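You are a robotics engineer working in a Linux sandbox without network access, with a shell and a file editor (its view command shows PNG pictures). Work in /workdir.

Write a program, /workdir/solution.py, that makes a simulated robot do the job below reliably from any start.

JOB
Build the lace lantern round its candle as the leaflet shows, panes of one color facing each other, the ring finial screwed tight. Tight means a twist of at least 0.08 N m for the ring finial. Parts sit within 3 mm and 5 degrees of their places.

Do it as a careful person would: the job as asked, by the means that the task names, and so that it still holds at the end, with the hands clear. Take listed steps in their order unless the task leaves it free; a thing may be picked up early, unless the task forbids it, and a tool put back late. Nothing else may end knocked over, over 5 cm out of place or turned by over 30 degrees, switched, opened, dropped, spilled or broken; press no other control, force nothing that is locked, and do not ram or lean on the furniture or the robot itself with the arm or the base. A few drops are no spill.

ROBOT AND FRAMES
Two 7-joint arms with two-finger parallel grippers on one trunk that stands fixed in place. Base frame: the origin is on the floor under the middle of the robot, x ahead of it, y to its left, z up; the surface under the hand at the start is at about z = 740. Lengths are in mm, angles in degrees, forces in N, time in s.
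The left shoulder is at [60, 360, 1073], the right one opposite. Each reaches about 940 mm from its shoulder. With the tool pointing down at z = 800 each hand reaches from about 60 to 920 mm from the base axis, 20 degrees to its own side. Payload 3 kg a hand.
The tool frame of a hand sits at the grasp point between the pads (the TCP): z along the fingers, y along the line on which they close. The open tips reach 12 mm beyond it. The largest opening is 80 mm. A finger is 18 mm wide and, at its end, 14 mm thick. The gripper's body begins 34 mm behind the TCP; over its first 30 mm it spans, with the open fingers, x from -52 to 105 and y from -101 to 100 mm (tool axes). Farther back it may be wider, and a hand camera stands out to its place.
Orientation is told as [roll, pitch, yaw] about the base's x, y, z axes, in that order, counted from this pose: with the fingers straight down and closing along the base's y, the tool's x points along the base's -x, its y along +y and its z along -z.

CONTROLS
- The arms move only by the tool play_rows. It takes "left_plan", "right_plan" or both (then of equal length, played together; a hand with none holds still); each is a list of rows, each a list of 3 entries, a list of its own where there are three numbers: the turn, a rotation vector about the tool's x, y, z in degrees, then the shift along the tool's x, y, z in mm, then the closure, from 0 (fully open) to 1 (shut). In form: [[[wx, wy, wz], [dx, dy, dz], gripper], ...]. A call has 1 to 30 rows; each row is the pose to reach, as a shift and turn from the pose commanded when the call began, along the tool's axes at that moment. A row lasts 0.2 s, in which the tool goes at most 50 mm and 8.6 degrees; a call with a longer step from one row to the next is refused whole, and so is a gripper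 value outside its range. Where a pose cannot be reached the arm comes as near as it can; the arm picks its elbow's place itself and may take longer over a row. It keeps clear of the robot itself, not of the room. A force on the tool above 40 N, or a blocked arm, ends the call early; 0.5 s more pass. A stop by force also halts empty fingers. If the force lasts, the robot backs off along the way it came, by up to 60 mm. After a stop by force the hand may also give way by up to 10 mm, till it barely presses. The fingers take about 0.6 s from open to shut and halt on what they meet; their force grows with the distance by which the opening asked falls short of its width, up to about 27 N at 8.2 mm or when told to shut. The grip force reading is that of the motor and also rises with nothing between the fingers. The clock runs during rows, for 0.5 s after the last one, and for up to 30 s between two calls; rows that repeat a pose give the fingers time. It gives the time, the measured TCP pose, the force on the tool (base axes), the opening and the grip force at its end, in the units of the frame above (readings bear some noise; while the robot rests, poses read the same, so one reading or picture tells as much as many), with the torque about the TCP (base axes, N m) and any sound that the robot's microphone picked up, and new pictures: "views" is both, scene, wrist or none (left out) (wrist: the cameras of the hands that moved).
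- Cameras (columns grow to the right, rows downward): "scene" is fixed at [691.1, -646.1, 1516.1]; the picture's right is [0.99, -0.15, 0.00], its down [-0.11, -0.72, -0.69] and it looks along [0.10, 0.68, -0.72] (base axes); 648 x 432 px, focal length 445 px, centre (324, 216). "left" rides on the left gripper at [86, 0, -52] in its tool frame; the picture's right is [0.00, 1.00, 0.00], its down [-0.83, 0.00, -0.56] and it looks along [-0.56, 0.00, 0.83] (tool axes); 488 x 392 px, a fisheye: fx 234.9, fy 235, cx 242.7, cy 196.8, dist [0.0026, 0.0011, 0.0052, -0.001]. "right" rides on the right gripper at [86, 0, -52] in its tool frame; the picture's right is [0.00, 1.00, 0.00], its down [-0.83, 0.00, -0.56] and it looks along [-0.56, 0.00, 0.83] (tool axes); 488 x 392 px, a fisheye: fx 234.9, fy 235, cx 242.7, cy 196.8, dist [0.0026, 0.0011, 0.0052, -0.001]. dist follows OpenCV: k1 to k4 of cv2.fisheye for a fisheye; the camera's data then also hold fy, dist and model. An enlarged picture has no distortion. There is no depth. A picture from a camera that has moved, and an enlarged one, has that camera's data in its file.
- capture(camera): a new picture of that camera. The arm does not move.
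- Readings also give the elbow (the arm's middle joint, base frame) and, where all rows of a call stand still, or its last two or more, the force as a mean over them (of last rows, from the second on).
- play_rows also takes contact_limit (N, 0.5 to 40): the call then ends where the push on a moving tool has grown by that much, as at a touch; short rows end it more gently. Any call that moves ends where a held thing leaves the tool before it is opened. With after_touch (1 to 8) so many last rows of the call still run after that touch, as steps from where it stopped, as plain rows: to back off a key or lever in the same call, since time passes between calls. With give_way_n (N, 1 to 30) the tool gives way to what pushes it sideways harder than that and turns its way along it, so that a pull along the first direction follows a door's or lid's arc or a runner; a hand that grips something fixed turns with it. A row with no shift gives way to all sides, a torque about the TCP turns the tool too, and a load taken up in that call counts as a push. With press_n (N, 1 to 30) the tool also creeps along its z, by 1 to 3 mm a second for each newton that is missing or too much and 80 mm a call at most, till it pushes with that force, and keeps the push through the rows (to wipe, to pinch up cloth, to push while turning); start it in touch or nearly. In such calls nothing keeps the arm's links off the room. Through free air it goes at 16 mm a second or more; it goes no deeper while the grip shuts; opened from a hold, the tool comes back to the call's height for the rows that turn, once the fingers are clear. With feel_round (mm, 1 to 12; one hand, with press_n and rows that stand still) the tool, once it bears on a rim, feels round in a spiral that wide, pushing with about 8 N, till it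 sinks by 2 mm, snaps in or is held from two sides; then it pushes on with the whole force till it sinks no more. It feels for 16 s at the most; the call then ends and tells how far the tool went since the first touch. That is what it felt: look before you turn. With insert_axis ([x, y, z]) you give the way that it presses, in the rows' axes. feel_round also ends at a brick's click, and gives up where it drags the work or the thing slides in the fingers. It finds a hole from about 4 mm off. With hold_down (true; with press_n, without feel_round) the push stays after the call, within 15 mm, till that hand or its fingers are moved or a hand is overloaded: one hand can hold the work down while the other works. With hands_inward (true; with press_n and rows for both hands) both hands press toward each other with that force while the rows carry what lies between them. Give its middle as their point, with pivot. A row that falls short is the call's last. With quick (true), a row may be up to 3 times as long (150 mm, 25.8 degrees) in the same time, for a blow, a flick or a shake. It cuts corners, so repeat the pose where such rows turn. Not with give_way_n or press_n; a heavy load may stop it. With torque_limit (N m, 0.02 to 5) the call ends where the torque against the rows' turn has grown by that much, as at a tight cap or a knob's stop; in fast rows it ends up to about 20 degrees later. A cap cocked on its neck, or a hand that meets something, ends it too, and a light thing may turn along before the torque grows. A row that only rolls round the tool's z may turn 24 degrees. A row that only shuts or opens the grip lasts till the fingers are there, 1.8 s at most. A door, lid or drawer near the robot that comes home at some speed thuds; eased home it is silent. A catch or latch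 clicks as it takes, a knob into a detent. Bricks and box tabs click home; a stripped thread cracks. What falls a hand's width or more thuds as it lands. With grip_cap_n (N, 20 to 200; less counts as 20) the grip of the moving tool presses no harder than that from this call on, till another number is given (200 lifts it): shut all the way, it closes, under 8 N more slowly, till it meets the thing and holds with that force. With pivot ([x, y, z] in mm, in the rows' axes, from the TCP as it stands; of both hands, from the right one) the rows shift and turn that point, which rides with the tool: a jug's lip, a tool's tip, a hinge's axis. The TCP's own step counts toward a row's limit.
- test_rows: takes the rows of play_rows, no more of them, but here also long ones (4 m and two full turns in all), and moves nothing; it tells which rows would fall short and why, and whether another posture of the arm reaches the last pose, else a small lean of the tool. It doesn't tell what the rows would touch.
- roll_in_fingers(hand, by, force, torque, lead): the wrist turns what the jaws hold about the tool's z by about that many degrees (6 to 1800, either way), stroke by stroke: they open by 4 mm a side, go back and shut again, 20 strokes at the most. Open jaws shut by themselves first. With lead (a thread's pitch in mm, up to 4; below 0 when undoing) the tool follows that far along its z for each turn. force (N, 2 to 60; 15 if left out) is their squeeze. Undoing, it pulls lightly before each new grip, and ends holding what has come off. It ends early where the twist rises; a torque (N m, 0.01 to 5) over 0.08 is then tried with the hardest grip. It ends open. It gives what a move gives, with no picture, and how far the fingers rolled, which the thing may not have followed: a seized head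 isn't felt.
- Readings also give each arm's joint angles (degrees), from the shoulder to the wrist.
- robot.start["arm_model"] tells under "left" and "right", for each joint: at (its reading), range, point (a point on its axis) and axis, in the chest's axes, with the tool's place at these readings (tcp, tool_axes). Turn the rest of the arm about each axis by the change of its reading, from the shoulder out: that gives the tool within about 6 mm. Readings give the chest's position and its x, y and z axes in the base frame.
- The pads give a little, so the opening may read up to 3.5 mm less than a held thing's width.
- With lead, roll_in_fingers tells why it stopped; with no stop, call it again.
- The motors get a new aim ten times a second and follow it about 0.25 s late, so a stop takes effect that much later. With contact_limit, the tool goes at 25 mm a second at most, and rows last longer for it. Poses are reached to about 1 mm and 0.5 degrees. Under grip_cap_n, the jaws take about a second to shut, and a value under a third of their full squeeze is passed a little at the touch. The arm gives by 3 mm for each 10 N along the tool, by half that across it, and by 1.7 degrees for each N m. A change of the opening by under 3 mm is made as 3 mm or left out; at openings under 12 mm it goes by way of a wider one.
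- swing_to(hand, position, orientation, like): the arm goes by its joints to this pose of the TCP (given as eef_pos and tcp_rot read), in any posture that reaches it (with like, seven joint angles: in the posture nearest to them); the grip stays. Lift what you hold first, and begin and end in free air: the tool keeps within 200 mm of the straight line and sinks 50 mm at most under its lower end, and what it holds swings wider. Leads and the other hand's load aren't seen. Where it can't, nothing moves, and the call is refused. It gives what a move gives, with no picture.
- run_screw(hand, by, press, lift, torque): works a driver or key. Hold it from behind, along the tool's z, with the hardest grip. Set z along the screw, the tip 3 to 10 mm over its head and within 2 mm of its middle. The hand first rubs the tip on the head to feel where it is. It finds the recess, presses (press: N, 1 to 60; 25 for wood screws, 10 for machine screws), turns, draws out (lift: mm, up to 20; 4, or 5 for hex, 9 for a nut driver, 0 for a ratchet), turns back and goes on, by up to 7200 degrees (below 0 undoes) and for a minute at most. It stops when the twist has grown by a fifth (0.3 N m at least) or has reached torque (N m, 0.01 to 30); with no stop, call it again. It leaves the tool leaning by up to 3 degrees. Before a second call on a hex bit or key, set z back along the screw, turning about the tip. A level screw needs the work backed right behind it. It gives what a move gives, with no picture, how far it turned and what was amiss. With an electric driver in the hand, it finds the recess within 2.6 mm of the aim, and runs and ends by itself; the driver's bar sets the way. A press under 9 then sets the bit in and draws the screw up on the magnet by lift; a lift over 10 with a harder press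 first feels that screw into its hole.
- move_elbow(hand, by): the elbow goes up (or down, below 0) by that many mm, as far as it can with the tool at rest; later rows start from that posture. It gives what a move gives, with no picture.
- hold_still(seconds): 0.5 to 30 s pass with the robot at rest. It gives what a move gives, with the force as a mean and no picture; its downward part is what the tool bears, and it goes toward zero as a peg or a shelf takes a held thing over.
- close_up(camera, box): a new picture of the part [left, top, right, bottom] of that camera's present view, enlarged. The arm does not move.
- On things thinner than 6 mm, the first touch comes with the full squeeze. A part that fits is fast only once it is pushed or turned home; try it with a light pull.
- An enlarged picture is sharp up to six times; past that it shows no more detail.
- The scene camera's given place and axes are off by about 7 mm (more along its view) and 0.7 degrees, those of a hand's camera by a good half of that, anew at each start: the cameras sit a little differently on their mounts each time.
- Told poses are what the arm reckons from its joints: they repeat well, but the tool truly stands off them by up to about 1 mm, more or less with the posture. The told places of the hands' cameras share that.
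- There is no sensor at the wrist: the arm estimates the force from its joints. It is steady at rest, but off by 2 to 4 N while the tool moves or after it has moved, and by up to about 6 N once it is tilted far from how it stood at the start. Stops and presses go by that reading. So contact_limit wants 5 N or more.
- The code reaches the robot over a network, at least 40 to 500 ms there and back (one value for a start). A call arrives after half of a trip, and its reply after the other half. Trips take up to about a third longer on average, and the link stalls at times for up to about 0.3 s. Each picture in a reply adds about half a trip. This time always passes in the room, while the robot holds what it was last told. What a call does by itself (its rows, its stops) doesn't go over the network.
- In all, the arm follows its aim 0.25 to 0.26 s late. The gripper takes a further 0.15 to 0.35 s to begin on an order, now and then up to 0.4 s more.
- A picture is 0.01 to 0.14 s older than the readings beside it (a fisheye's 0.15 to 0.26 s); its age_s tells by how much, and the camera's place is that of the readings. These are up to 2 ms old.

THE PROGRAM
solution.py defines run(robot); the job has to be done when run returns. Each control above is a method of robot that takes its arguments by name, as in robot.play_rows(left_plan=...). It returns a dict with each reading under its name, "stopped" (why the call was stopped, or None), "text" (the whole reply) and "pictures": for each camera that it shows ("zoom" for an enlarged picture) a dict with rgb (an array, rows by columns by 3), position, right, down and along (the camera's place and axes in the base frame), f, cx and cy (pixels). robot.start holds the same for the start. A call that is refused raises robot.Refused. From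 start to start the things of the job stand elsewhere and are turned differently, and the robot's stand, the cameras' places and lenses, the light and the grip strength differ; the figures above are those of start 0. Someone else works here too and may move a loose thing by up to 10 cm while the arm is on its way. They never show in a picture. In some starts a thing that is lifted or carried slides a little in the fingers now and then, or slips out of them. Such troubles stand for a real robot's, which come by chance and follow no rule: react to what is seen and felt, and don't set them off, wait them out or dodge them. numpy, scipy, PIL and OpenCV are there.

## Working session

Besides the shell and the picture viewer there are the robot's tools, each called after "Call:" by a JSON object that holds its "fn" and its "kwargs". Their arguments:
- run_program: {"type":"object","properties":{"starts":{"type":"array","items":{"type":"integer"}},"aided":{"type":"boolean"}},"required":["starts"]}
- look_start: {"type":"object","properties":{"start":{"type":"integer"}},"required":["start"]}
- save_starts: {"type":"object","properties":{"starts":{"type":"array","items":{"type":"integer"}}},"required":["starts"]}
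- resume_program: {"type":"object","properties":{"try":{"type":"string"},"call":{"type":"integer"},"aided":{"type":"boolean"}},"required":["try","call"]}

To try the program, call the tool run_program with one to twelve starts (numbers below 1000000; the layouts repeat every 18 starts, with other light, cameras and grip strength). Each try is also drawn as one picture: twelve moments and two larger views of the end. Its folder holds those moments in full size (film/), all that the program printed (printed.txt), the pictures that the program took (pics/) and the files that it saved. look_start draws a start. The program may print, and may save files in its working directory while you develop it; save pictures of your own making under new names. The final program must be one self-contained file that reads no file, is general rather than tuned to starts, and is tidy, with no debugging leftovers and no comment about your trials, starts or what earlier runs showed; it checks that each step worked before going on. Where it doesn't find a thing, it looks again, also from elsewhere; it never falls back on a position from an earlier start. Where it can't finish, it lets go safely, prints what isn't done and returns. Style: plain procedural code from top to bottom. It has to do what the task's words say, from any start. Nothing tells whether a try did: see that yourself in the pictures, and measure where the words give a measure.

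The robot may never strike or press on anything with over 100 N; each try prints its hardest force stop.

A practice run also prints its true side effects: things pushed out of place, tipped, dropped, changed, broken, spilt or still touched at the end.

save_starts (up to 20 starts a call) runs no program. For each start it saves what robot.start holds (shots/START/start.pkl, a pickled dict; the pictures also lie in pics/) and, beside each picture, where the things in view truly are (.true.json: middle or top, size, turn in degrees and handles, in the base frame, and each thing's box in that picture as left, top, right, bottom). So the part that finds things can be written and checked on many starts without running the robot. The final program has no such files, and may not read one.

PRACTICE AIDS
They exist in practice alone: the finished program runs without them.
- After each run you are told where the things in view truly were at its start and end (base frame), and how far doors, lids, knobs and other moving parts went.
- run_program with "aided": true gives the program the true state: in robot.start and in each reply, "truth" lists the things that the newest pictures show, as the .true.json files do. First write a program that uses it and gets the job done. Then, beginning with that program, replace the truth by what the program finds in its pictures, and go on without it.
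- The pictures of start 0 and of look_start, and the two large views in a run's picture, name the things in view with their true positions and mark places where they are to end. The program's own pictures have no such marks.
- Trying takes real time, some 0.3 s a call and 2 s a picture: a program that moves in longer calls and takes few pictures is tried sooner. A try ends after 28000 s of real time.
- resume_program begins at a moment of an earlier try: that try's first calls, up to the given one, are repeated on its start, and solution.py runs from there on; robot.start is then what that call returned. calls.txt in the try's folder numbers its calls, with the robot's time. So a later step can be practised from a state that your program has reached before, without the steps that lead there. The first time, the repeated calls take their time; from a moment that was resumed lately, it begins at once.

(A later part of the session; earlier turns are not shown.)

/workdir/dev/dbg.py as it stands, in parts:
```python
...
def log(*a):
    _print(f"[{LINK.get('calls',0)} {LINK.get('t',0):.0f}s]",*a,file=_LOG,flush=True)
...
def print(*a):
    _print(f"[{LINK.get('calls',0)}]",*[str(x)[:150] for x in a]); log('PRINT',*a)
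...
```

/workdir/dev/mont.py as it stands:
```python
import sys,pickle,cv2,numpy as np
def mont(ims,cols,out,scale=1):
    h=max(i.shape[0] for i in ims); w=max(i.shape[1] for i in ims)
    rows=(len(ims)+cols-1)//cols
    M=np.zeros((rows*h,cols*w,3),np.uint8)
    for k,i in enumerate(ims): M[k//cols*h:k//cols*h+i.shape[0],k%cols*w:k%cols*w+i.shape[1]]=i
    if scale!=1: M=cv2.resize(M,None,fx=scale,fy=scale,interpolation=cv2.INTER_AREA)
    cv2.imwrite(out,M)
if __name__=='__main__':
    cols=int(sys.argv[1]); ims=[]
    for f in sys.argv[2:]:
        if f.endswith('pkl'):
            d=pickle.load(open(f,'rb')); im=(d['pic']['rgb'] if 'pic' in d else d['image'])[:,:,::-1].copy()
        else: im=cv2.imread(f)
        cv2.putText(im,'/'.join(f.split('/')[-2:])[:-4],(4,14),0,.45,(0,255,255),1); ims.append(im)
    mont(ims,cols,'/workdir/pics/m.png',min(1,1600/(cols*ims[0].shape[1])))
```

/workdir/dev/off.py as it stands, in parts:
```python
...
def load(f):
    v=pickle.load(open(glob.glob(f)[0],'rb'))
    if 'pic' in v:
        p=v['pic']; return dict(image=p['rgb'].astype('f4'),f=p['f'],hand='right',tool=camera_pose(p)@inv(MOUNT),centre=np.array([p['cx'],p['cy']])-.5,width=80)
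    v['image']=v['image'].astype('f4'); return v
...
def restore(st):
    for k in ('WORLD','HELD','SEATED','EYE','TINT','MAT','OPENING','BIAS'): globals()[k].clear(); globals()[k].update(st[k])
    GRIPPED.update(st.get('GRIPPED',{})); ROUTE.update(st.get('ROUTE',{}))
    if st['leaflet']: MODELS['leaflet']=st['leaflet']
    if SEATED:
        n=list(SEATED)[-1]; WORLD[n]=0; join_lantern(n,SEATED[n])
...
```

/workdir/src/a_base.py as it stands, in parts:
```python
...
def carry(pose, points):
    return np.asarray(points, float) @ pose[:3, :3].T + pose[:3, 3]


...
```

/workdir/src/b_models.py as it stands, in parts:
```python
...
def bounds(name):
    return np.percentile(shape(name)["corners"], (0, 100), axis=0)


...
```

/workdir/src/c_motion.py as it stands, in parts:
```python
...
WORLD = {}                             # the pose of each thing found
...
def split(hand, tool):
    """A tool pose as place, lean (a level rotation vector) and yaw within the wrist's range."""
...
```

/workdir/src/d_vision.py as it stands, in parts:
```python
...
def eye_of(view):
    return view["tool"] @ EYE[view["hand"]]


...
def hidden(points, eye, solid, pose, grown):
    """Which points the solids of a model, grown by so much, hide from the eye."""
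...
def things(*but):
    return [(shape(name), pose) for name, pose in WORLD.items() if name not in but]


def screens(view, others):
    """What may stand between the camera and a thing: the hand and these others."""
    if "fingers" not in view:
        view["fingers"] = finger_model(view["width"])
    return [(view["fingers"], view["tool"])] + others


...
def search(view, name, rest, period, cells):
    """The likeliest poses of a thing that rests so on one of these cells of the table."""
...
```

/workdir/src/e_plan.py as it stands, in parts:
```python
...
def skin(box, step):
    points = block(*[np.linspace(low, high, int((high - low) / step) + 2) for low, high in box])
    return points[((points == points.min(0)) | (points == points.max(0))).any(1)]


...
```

```bash
cd /workdir; grep -h -B7 "PRINT.*fell short" runs/038_start7[46]/log.txt | grep -v "TROUBLE" | cut -c1-330; echo; sed -n '/== hunt post 0/,/PRINT Setback with the pink/p' runs/038_start76/log.txt | grep "post 0\|jaws\|feel\|== " | cut -c1-170 | head -60
```

```text
[363 572s]   refine teal 1 share 1.0 sure 0.81 moved [0.4 0.1] err [ 0.7 -1.2  0.4] yaw -13.3 tilt 100.7/101
[365 575s]   feel left 0.4 F [0.1, -0.6, 0.0]
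[366 577s]   jaws right 0 -> 71.8
[367 579s]   took teal 1 right lean 2 spare 80
[367 579s] == hand over right
[368 586s] PRINT Setback with the teal 1: the right hand was stopped on its way: it fell short.
--
[398 623s]   refine teal 1 share 1.0 sure 0.89 moved [1. 0.] err [ 1.3 -0.6  0.6] yaw -12.1 tilt 100.6/101
[400 627s]   feel left 0.8 F [1.7, -0.6, 0.9]
[401 628s]   jaws right 0 -> 71.8
[402 630s]   took teal 1 right lean 12 spare 52
[402 630s] == hand over right
[403 637s] PRINT Setback with the teal 1: the right hand was stopped on its way: it fell short.
--
[227 323s]  photo 113 weigh l f 742 track [ 0.   0.1  0.  -0.   0.  -0. ]
[227 323s]   refine post 0 share 0.8 sure 0.76 moved [8.5 4.3] err [ 5.3 -4.  13.4] yaw -2.3 tilt 106.8/107
[227 323s] ===== recovered real 629
[227 323s] == grip post 0 right on part [  0.    5.7  73.3  56.8  56.8 -76.4] width 18
[229 334s] PRINT Setback with the post 0: the right hand was stopped on its way: it fell short.

[183 263s] == hunt post 0 0.4
[183 263s]   carve post 0 6 [519. 176. 760.] 78 err [-2.1  1.7  5.4] yaw 0.2 tilt 77.7/107
[190 284s]   carve post 0 3 [520. 175. 758.] 80 err [-1.3  0.9  3.3] yaw -1.4 tilt 80.5/107
[190 284s]   settle post 0 0.74 [521. 175. 768.] 107 err [-0.5  1.2 13.2] yaw -0.5 tilt 106.5/107
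[190 284s]   hunted post 0 [585.5 180.9 787.5  85.6 -75.8 -58.7] err [-0.5  1.2 13.2] yaw -0.5 tilt 106.5/107
[190 284s] ===== recovered real 567
[190 284s] == grip post 0 left on part [ -0.    5.8  73.3  57.   57.  -76.3] width 18
[193 297s]   refine post 0 share 0.5 sure 0.28 moved [6.  1.6] err [-2.   0.7  9.1] yaw -1.0 tilt 105.0/107
[193 297s]   TROUBLE in grip the post 0 is not where it should be
[193 297s]   TROUBLE in take the post 0 is not where it should be
[193 297s] PRINT Setback with the post 0: the post 0 is not where it should be.
[193 297s] RECOVER post 0
[193 297s] ===== mishap real 579
[205 308s]   refine post 0 share 0.92 sure 0.56 moved [1.7 2.1] err [-1.2  1.  12.2] yaw -0.9 tilt 106.0/107
[206 308s]   refine post 0 share 0.62 sure 0.21 moved [8.9 1.3] err [-60.9  -4.1  -1.5] yaw -1.3 tilt 0.8/0
[219 317s]   refine post 0 share 0.64 sure 0.37 moved [4.4 0.5] err [-2.8  5.1 11.9] yaw -0.9 tilt 106.4/107
[220 317s]   refine post 0 share 0.37 sure 0.0 moved [1.  0.3] err [-51.8  -5.1  -1.5] yaw -0.3 tilt 0.7/0
[227 323s]   refine post 0 share 0.8 sure 0.76 moved [8.5 4.3] err [ 5.3 -4.  13.4] yaw -2.3 tilt 106.8/107
[227 323s] ===== recovered real 629
[227 323s] == grip post 0 right on part [  0.    5.7  73.3  56.8  56.8 -76.4] width 18
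[229 334s] PRINT Setback with the post 0: the right hand was stopped on its way: it fell short.
[229 334s] ===== mishap real 636
[240 345s]   refine post 0 share 0.87 sure 0.49 moved [10.8  3.2] err [-4.1  0.7 12. ] yaw -1.2 tilt 106.8/107
[241 345s]   refine post 0 share 0.62 sure 0.19 moved [9.1 0.6] err [-61.1  -4.3  -1.6] yaw -0.5 tilt 0.7/0
[254 353s]   refine post 0 share 0.72 sure 0.42 moved [4.9 1. ] err [-2.4  5.3 12. ] yaw -0.9 tilt 106.7/107
[255 353s]   refine post 0 share 0.39 sure 0.0 moved [8.8 2.3] err [-58.4   1.6  -1.4] yaw 2.3 tilt 0.3/0
[261 359s]   refine post 0 share 0.8 sure 0.66 moved [7.6 3.3] err [ 0.9 -4.6 12.9] yaw -2.4 tilt 106.9/107
[261 359s] ===== recovered real 680
[261 359s] == grip post 0 left on part [  0.    5.7  73.3  56.7  56.7 -76.5] width 18
[265 371s]   refine post 0 share 0.56 sure 0.21 moved [2.  0.7] err [ 0.9 -5.2 11.7] yaw -2.3 tilt 106.3/107
[265 371s]   TROUBLE in grip the post 0 is not where it should be
[265 371s]   TROUBLE in take the post 0 is not where it should be
[265 371s] PRINT Setback with the post 0: the post 0 is not where it should be.
[265 371s] RECOVER post 0
[265 371s] ===== mishap real 688
[277 382s]   refine post 0 share 0.89 sure 0.61 moved [6.8 3.3] err [ 3.1  1.3 11.8] yaw -1.2 tilt 106.5/107
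[284 382s] ===== recovered real 715
[284 382s] == grip post 1 left on part [ -0.   0. 128.   0. 180.   0.] width 18
[291 399s]   feel left 0.8 F [-2.1, -0.3, -0.7]
[292 400s]   jaws left 0 -> 17.7
[301 413s]   feel left 6.0 F [-1.9, -0.1, -1.4]
[310 423s]   feel left 0.9 F [-1.3, 0.2, -1.2]
[311 425s]   feel left 0.7 F [-1.1, -0.4, -1.2]
[312 426s]   jaws left 30 -> 29.8
[314 428s] ===== post 0 real 772
[314 428s] == grip post 0 left on part [  0.    5.9  75.8  74.7  74.7 -65.6] width 18
[316 434s]   refine post 0 share 0.83 sure 0.45 moved [15.9  1.5] err [16.9  1.4  6.6] yaw -1.3 tilt 105.0/107
[316 434s]   TROUBLE in grip the post 0 has moved
[316 434s]   TROUBLE in take the post 0 has moved
[316 434s] PRINT Setback with the post 0: the post 0 has moved.
[316 434s] RECOVER post 0
[316 434s] ===== mishap real 779
[328 447s]   refine post 0 share 0.89 sure 0.58 moved [2.2 2. ] err [17.6  2.7  7.6] yaw -0.9 tilt 103.3/107
[329 447s]   refine post 0 share 0.57 sure 0.0 moved [0.2 1.4] err [77.1  8.1 57.5] yaw -2.3 tilt 0.8/107
[341 455s]   refine post 0 share 0.75 sure 0.47 moved [3.8 2.8] err [17.6  3.2  6.6] yaw -2.5 tilt 101.1/107
[342 455s]   refine post 0 share 0.47 sure 0.0 moved [9.  5.6] err [70.6 13.9 57.5] yaw 4.7 tilt 0.7/107
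[348 460s]   refine post 0 share 0.67 sure 0.59 moved [1.4 2.8] err [18.6  2.6  6.1] yaw 0.5 tilt 103.8/107
[349 460s]   refine post 0 share 0.51 sure 0.0 moved [8.5 0.9] err [78.1 -0.4 57.5] yaw -0.1 tilt 0.3/107
[349 460s] == hunt post 0 0.69
[349 460s]   carve post 0 6 [520. 175. 758.] 76 err [-0.7  0.8  3.3] yaw -4.1 tilt 76.4/107
```

```bash
cd /workdir; sed -n '/^\[367 /,/^\[470 /p' runs/038_start74/log.txt | grep -v "weigh\|wide_views\|refine [rfl]" | cut -c1-220 | head -70
```

```text
[367 579s]   took teal 1 right lean 2 spare 80
[367 579s] == hand over right
[368 586s]   TROUBLE in go the right hand was stopped on its way: it fell short
[368 586s]   TROUBLE in hand_over the right hand was stopped on its way: it fell short
[368 586s] PRINT Setback with the teal 1: the right hand was stopped on its way: it fell short.
[368 586s] RECOVER teal 1
[368 586s] ===== mishap real 969
[380 595s]   refine pink 1 share 0.0 sure 0.0 moved [0. 0.] err [-0.2 -2.7  0.2] yaw 0.3 tilt 2.5/3
[386 602s]   refine pink 1 share 1.0 sure 1.0 moved [0.9 0.1] err [-0.9 -3.4  0.1] yaw 0.2 tilt 2.5/3
[389 611s]  photo 154 set_down r f 229 track [-0.9 -0.6 -1.1 -0.   0.2 -0. ]
[389 611s]   held teal 1 0.96 change [-0.6  0.3 -0.  -0.1  0.3  0.3] err [ 2.  -0.6  0.5] yaw -12.8 tilt 101.2/101
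[391 615s]   feel left 0.8 F [0.5, -0.8, 1.1]
[392 616s]   jaws right 87 -> 80.0
[394 618s]  photo 155 sight r f 354 track [-0.3 -0.6 -0.3 -0.2 -0.2  0.3]
[394 618s]   refine teal 1 share 1.0 sure 0.89 moved [0.6 0.3] err [ 1.3 -0.8  0.2] yaw -12.5 tilt 100.7/101
[394 618s] ===== recovered real 1063
[394 618s] == grip teal 1 right on part [-6.  -0.  60.1  0.  91.3 -0. ] width 73
[396 621s]  photo 156 sight r f 383 track [0.2 0.4 0.4 0.1 0.1 0. ]
[396 621s]   refine teal 1 share 0.99 sure 0.91 moved [0.8 0.2] err [ 1.  -0.4 -0.3] yaw -12.0 tilt 100.6/101
[398 623s]  photo 157 sight r f 397 track [ 0.4 -0.2 -0.5  0.   0.2  0.1]
[398 623s]   refine teal 1 share 1.0 sure 0.89 moved [1. 0.] err [ 1.3 -0.6  0.6] yaw -12.1 tilt 100.6/101
[400 627s]   feel left 0.8 F [1.7, -0.6, 0.9]
[401 628s]   jaws right 0 -> 71.8
[402 630s]   took teal 1 right lean 12 spare 52
[402 630s] == hand over right
[403 637s]   TROUBLE in go the right hand was stopped on its way: it fell short
[403 637s]   TROUBLE in hand_over the right hand was stopped on its way: it fell short
[403 637s] PRINT Setback with the teal 1: the right hand was stopped on its way: it fell short.
[403 637s] RECOVER None
[403 637s] ===== mishap real 1117
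[415 647s]   refine pink 1 share 0.0 sure 0.0 moved [0. 0.] err [-0.9 -3.4  0.1] yaw 0.2 tilt 2.5/3
[422 653s]   refine pink 1 share 0.99 sure 0.99 moved [0.6 0.1] err [-1.  -4.   0.1] yaw 0.2 tilt 2.5/3
[428 660s] == hunt lantern 0.66
[428 660s]   hunted lantern [648.5 -98.2 740.1  -0.    0.1 102.1] err [ 0.5 -0.2  0.1] yaw 0.1 tilt 0.0/0
[431 675s]  photo 172 set_down r f 268 track [-0.4  1.5 -0.5 -0.2 -0.3 -0.3]
[431 675s]   held teal 1 1.0 change [ 0.4  0.2  0.7 -0.1  0.4  0. ] err [ 0.8 -0.9  0.4] yaw -14.6 tilt 100.7/101
[433 679s]   feel left 0.6 F [-0.1, 0.0, 0.4]
[434 680s]   jaws right 87 -> 80.0
[436 682s]  photo 173 sight r f 406 track [-0.4  0.  -0.4  0.   0.4  0.3]
[436 682s]   refine teal 1 share 1.0 sure 0.92 moved [1.  0.4] err [ 1.2 -0.9 -0.3] yaw -12.1 tilt 100.6/101
[436 682s] ===== recovered real 1266
[436 682s] == grip teal 1 right on part [-6.   0.  60.1  0.  91.4  0. ] width 73
[438 683s]  photo 174 sight r f 384 track [ 0.7  0.2  0.5  0.1 -0.1 -0.1]
[438 683s]   refine teal 1 share 1.0 sure 0.91 moved [0.3 0. ] err [ 1.5 -0.9 -0.3] yaw -12.2 tilt 100.6/101
[440 686s]  photo 175 sight r f 398 track [-0.5 -0.3 -0.4  0.1 -0.1 -0.1]
[440 686s]   refine teal 1 share 1.0 sure 0.89 moved [0.3 0.1] err [ 1.5 -0.8  0. ] yaw -12.6 tilt 100.6/101
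[442 689s]   feel left 0.4 F [1.1, -0.9, 1.9]
[443 691s]   jaws right 0 -> 71.8
[444 693s]   took teal 1 right lean 12 spare 52
[444 693s] == hand over right
[448 706s]  photo 176 hand_over l f 648 track [-0.6  0.2 -0.  -0.1  0.2 -0.3]
[448 706s]   seen 0.92 [ 1.3 -1.9 -3.7 -0.4  0.3 -0.1]
[450 708s]  photo 177 hand_over l f 602 track [-0.4  0.   0.8  0.1 -0.1 -0. ]
[450 708s]   seen 0.82 [-0.5  0.3  0.   0.   0.2 -0.1]
[452 712s]   feel left 0.6 F [-2.2, 0.1, 0.0]
[453 713s]   jaws left 0 -> 72.0
[454 714s]   jaws right 89 -> 80.0
[456 721s] ===== handed real 1333
[458 724s]  photo 178 line_up l f 364 track [ 0.4 -0.4 -0.8  0.1 -0.2 -0.1]
[458 724s]   held teal 1 0.99 change [ 0.3  0.   0.3  0.  -0.1  0.1] err [ 0.7 -1.  -1.8] yaw 0.1 tilt 0.4/0
[458 724s]   lantern 0.92 [648.19 -98.56 739.15] 102.1 err [ 0.2 -0.6 -0.8] yaw 0.1 tilt 0.0/0
[458 724s]   seat 0.95 [ 0.3 -0.  -0.  -0.  -0.   0.1] part off [  0.1   0.3 149.6   0.1   0.3  -0.1]
[460 726s]  photo 179 line_up l f 527 track [ 0.2  0.4 -0.  -0.   0.2  0.1]
[460 726s]   held teal 1 0.98 change [0.  0.  0.  0.  0.  0.1] err [ 0.2 -1.  -2.4] yaw 0.0 tilt 0.2/0
[460 726s]   lantern 0.87 [648.17 -98.31 738.91] 102.3 err [ 0.2 -0.3 -1.1] yaw 0.3 tilt 0.0/0
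[460 726s]   seat 0.98 [ 0.1 -0.1 -0.  -0.   0.  -0.1] part off [  0.4  -0.1 127.3   0.   -0.2  -0.2]
[463 732s]   feel left 0.5 F [-0.4, -1.2, 0.7]
[464 737s]   feel left 0.9 F [-0.3, -0.7, 1.0]
[465 738s]   jaws left 85 -> 80.0
[467 740s]  photo 180 see_seated l f 407 track [-0.5 -0.3 -0.2 -0.   0.   0.2]
```

```bash
cd /workdir; cp -r src src_v4; cat dev/ed.py; grep -n "play(" src/*.py dev/*.py | cut -c1-150; cat > /tmp/vis.py <<'E'
from off import *
import re
rows=[]
for d in sorted(glob.glob('/workdir/runs/038*'))+sorted(glob.glob('/workdir/runs/033*')):
    L=open(d+'/log.txt').read().split('\n')
    for i,l in enumerate(L):
        m=re.search(r'photo (\d+) sight',l)
        if m and 'refine' in L[i+1]:
            mm=re.search(r'refine (.*) share ([\d.]+) sure (-?[\d.]+)',L[i+1]); n=mm.group(1)
            v=load(f'{d}/v{int(m.group(1)):03d}_*'); restore(v['state'])
            if n not in WORLD: continue
            P=carry(WORLD[n],skin(bounds(n).T,15)); eye=eye_of(v)[:3,3]
            h=np.any([hidden(P,eye,o,p,0) for o,p in screens(v,things(n))],axis=0)
            rows.append((round(1-h.mean(),2),n,float(mm.group(3)),d[-7:],m.group(1)))
rows.sort()
print(len(rows)); print(rows[:70])
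E
dev/py /tmp/vis.py
```

```text
def sub(f,a,b,n=1):
    f='/workdir/src/'+[x for x in __import__('os').listdir('/workdir/src') if x.startswith(f)][0]
    s=open(f).read(); assert a in s,(f,a); open(f,'w').write(s.replace(a,b) if n==0 else s.replace(a,b,n))
def cut(f,a,b,new):
    """replace from the start of a up to the start of b"""
    f='/workdir/src/'+[x for x in __import__('os').listdir('/workdir/src') if x.startswith(f)][0]
    s=open(f).read(); i=s.index(a); j=s.index(b,i+1) if b else len(s); open(f,'w').write(s[:i]+new+s[j:])
src/c_motion.py:76:def play(paths, **options):
src/c_motion.py:106:    stopped = play({hand: path})
src/c_motion.py:108:        stopped = play({hand: way(hand, AT[hand], goals[-1], 60)})
src/c_motion.py:115:    play({hand: way(hand, AT[hand], goal, speed)}, contact_limit=limit)
src/c_motion.py:121:    play({hand: [AT[hand]]})
src/f_look.py:29:        play({hand: way(hand, AT[hand], at_height(hand, AT[hand], 1130))})
src/f_look.py:65:    if play({hand: way(hand, AT[hand], goals[hand]) for hand in HANDS}):
src/g_steps.py:256:    play({hand: [AT[hand]] * 3}, press_n=8, feel_round=3, insert_axis=(-UP @ AT[hand][:3, :3]).tolist())
src/g_steps.py:373:    stopped = play({hand: path})
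src/g_steps.py:460:            play({hand: way(hand, AT[hand], in_reach(hand, away), 60)})
dev/off.py:23:def replay(views):
dev/t1.py:6:    EYE[h]=MOUNT; AT[h]=V[0]['tool']; replay(V[:2]); t=time.time(); ok=calibrate(h); dt=time.time()-t
dev/t2.py:9:    V=[dict(load(fs[o+k]),hand=h) for k in (0,1)]; AT[h]=V[0]['tool']; replay(V); print(calibrate(h),show(inv(MOUNT)@EYE[h]))
dev/x1.py:13:        play({h:[AT[h],AT[h],raised(AT[h],4)]+way(h,raised(AT[h],4),at_height(h,AT[h],1040))})
dev/xlib.py:17:    b=AT[h]; t=LINK.get('t',0); s=play({h:way(h,b,up(b,-d),60)},contact_limit=lim)
dev/xlib.py:33:    b=told(h); t=move(*d)@AT[h]; s=play({h:way(h,AT[h],t,speed)}); print('rel',d,'moved',(told(h)-b)[:3,3],s)
dev/xlib.py:35:    b=AT[h]; t=LINK.get('t',0); s=play({h:way(h,b,up(b,-d),speed)},contact_limit=lim)
dev/xlib.py:38:    b=told(h); OPENING[h]=op; play({h:[AT[h]]}); print('  opened, moved',(told(h)-b)[:3,3]); b=told(h)
dev/xlib.py:39:    play({h:way(h,AT[h],up(AT[h],20),80)}); print('  up 20, moved',(told(h)-b)[:3,3]); AT[h]=told(h); go(h,up(AT[h],high-AT[h][2,3]))
996
[(np.float64(0.0), 'pink 0', 0.0, 'start75', '260'), (np.float64(0.0), 'pink 0', 0.0, 'start75', '269'), (np.float64(0.0), 'pink 0', 0.0, 'start75', '278'), (np.float64(0.0), 'pink 0', 0.0, 'start75', '287'), (np.float64(0.01), 'pink 0', 0.0, 'start75', '251'), (np.float64(0.02), 'pink 0', 0.0, 'start75', '224'), (np.float64(0.02), 'pink 0', 0.0, 'start75', '233'), (np.float64(0.02), 'pink 0', 0.0, 'start75', '242'), (np.float64(0.06), 'pink 0', 0.0, 'start75', '206'), (np.float64(0.06), 'pink 0', 0.0, 'start75', '215'), (np.float64(0.06), 'pink 0', 0.0, 'start76', '318'), (np.float64(0.08), 'pink 0', 0.0, 'start75', '191'), (np.float64(0.08), 'pink 0', 0.3, 'start75', '156'), (np.float64(0.13), 'pink 0', 0.0, 'start76',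 '259'), (np.float64(0.44), 'candle', 0.84, 'start42', '72'), (np.float64(0.46), 'candle', 0.58, 'start42', '108'), (np.float64(0.46), 'candle', 0.63, 'start42', '107'), (np.float64(0.46), 'candle', 0.65, 'start42', '71'), (np.float64(0.46), 'post 0', 0.97, 'start51', '47'), (np.float64(0.46), 'post 1', 0.9, 'start77', '83'), (np.float64(0.46), 'post 1', 0.97, 'start51', '53'), (np.float64(0.46), 'post 2', 0.4, 'start74', '94'), (np.float64(0.46), 'post 2', 0.95, 'start51', '117'), (np.float64(0.5), 'pink 0', 1.0, 'start77', '169'), (np.float64(0.5), 'post 0', 0.93, 'start43', '46'), (np.float64(0.51), 'post 1', 0.93, 'start43', '52'), (np.float64(0.51), 'post 2', 0.9, 'start43', '62'), (np.float64(0.54), 'post 0', 0.89, 'start45', '40'), (np.float64(0.54), 'post 0', 0.97, 'start42', '113'), (np.float64(0.54), 'post 1', 0.92, 'start73', '89'), (np.float64(0.54), 'post 1', 0.96, 'start78', '42'), (np.float64(0.54), 'post 2', 0.24, 'start88', '103'), (np.float64(0.54), 'post 2', 0.44, 'start74', '93'), (np.float64(0.54), 'post 2', 0.88, 'start45', '52'), (np.float64(0.54), 'post 2', 0.9, 'start39', '124'), (np.float64(0.54), 'post 2', 0.94, 'start42', '125'), (np.float64(0.54), 'post 2', 0.95, 'start78', '48'), (np.float64(0.56), 'pink 0', 1.0, 'start37', '68'), (np.float64(0.56), 'pink 0', 1.0, 'start43', '79'), (np.float64(0.56), 'pink 0', 1.0, 'start45', '69'), (np.float64(0.6), 'post 1', 0.96, 'start51', '52'), (np.float64(0.62), 'post 2', 0.31, 'start88', '102'), (np.float64(0.63), 'post 0', 0.95, 'start51', '46'), (np.float64(0.63), 'post 2', 0.92, 'start51', '116'), (np.float64(0.67), 'post 0', 0.96, 'start42', '112'), (np.float64(0.67), 'post 1', 0.83, 'start77', '82'), (np.float64(0.67), 'post 1', 0.88, 'start78', '41'), (np.float64(0.67), 'post 2', 0.94, 'start72',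 '78'), (np.float64(0.67), 'post 2', 0.97, 'start72', '79'), (np.float64(0.68), 'post 1', 0.31, 'start51', '81'), (np.float64(0.69), 'post 0', 0.87, 'start45', '39'), (np.float64(0.69), 'post 0', 0.97, 'start43', '45'), (np.float64(0.69), 'post 1', 0.97, 'start43', '51'), (np.float64(0.69), 'post 1', 0.97, 'start73', '88'), (np.float64(0.69), 'post 2', 0.88, 'start43', '61'), (np.float64(0.69), 'post 2', 0.89, 'start39', '123'), (np.float64(0.69), 'post 2', 0.92, 'start45', '51'), (np.float64(0.69), 'post 2', 0.95, 'start42', '124'), (np.float64(0.69), 'post 2', 0.95, 'start78', '47'), (np.float64(0.72), 'pink 0', 0.98, 'start76', '237'), (np.float64(0.72), 'pink 0', 1.0, 'start51', '134'), (np.float64(0.72), 'pink 0', 1.0, 'start75', '134'), (np.float64(0.72), 'pink 0', 1.0, 'start85', '135'), (np.float64(0.72), 'post 1', 0.39, 'start51', '80'), (np.float64(0.72), 'post 1', 0.9, 'start85', '122'), (np.float64(0.72), 'post 1', 0.93, 'start85', '121'), (np.float64(0.72), 'teal 1', 0.97, 'start43', '85'), (np.float64(0.72), 'teal 1', 0.98, 'start37', '73'), (np.float64(0.72), 'teal 1', 0.99, 'start44', '79'), (np.float64(0.72), 'teal 1', 0.99, 'start45', '74')]
```

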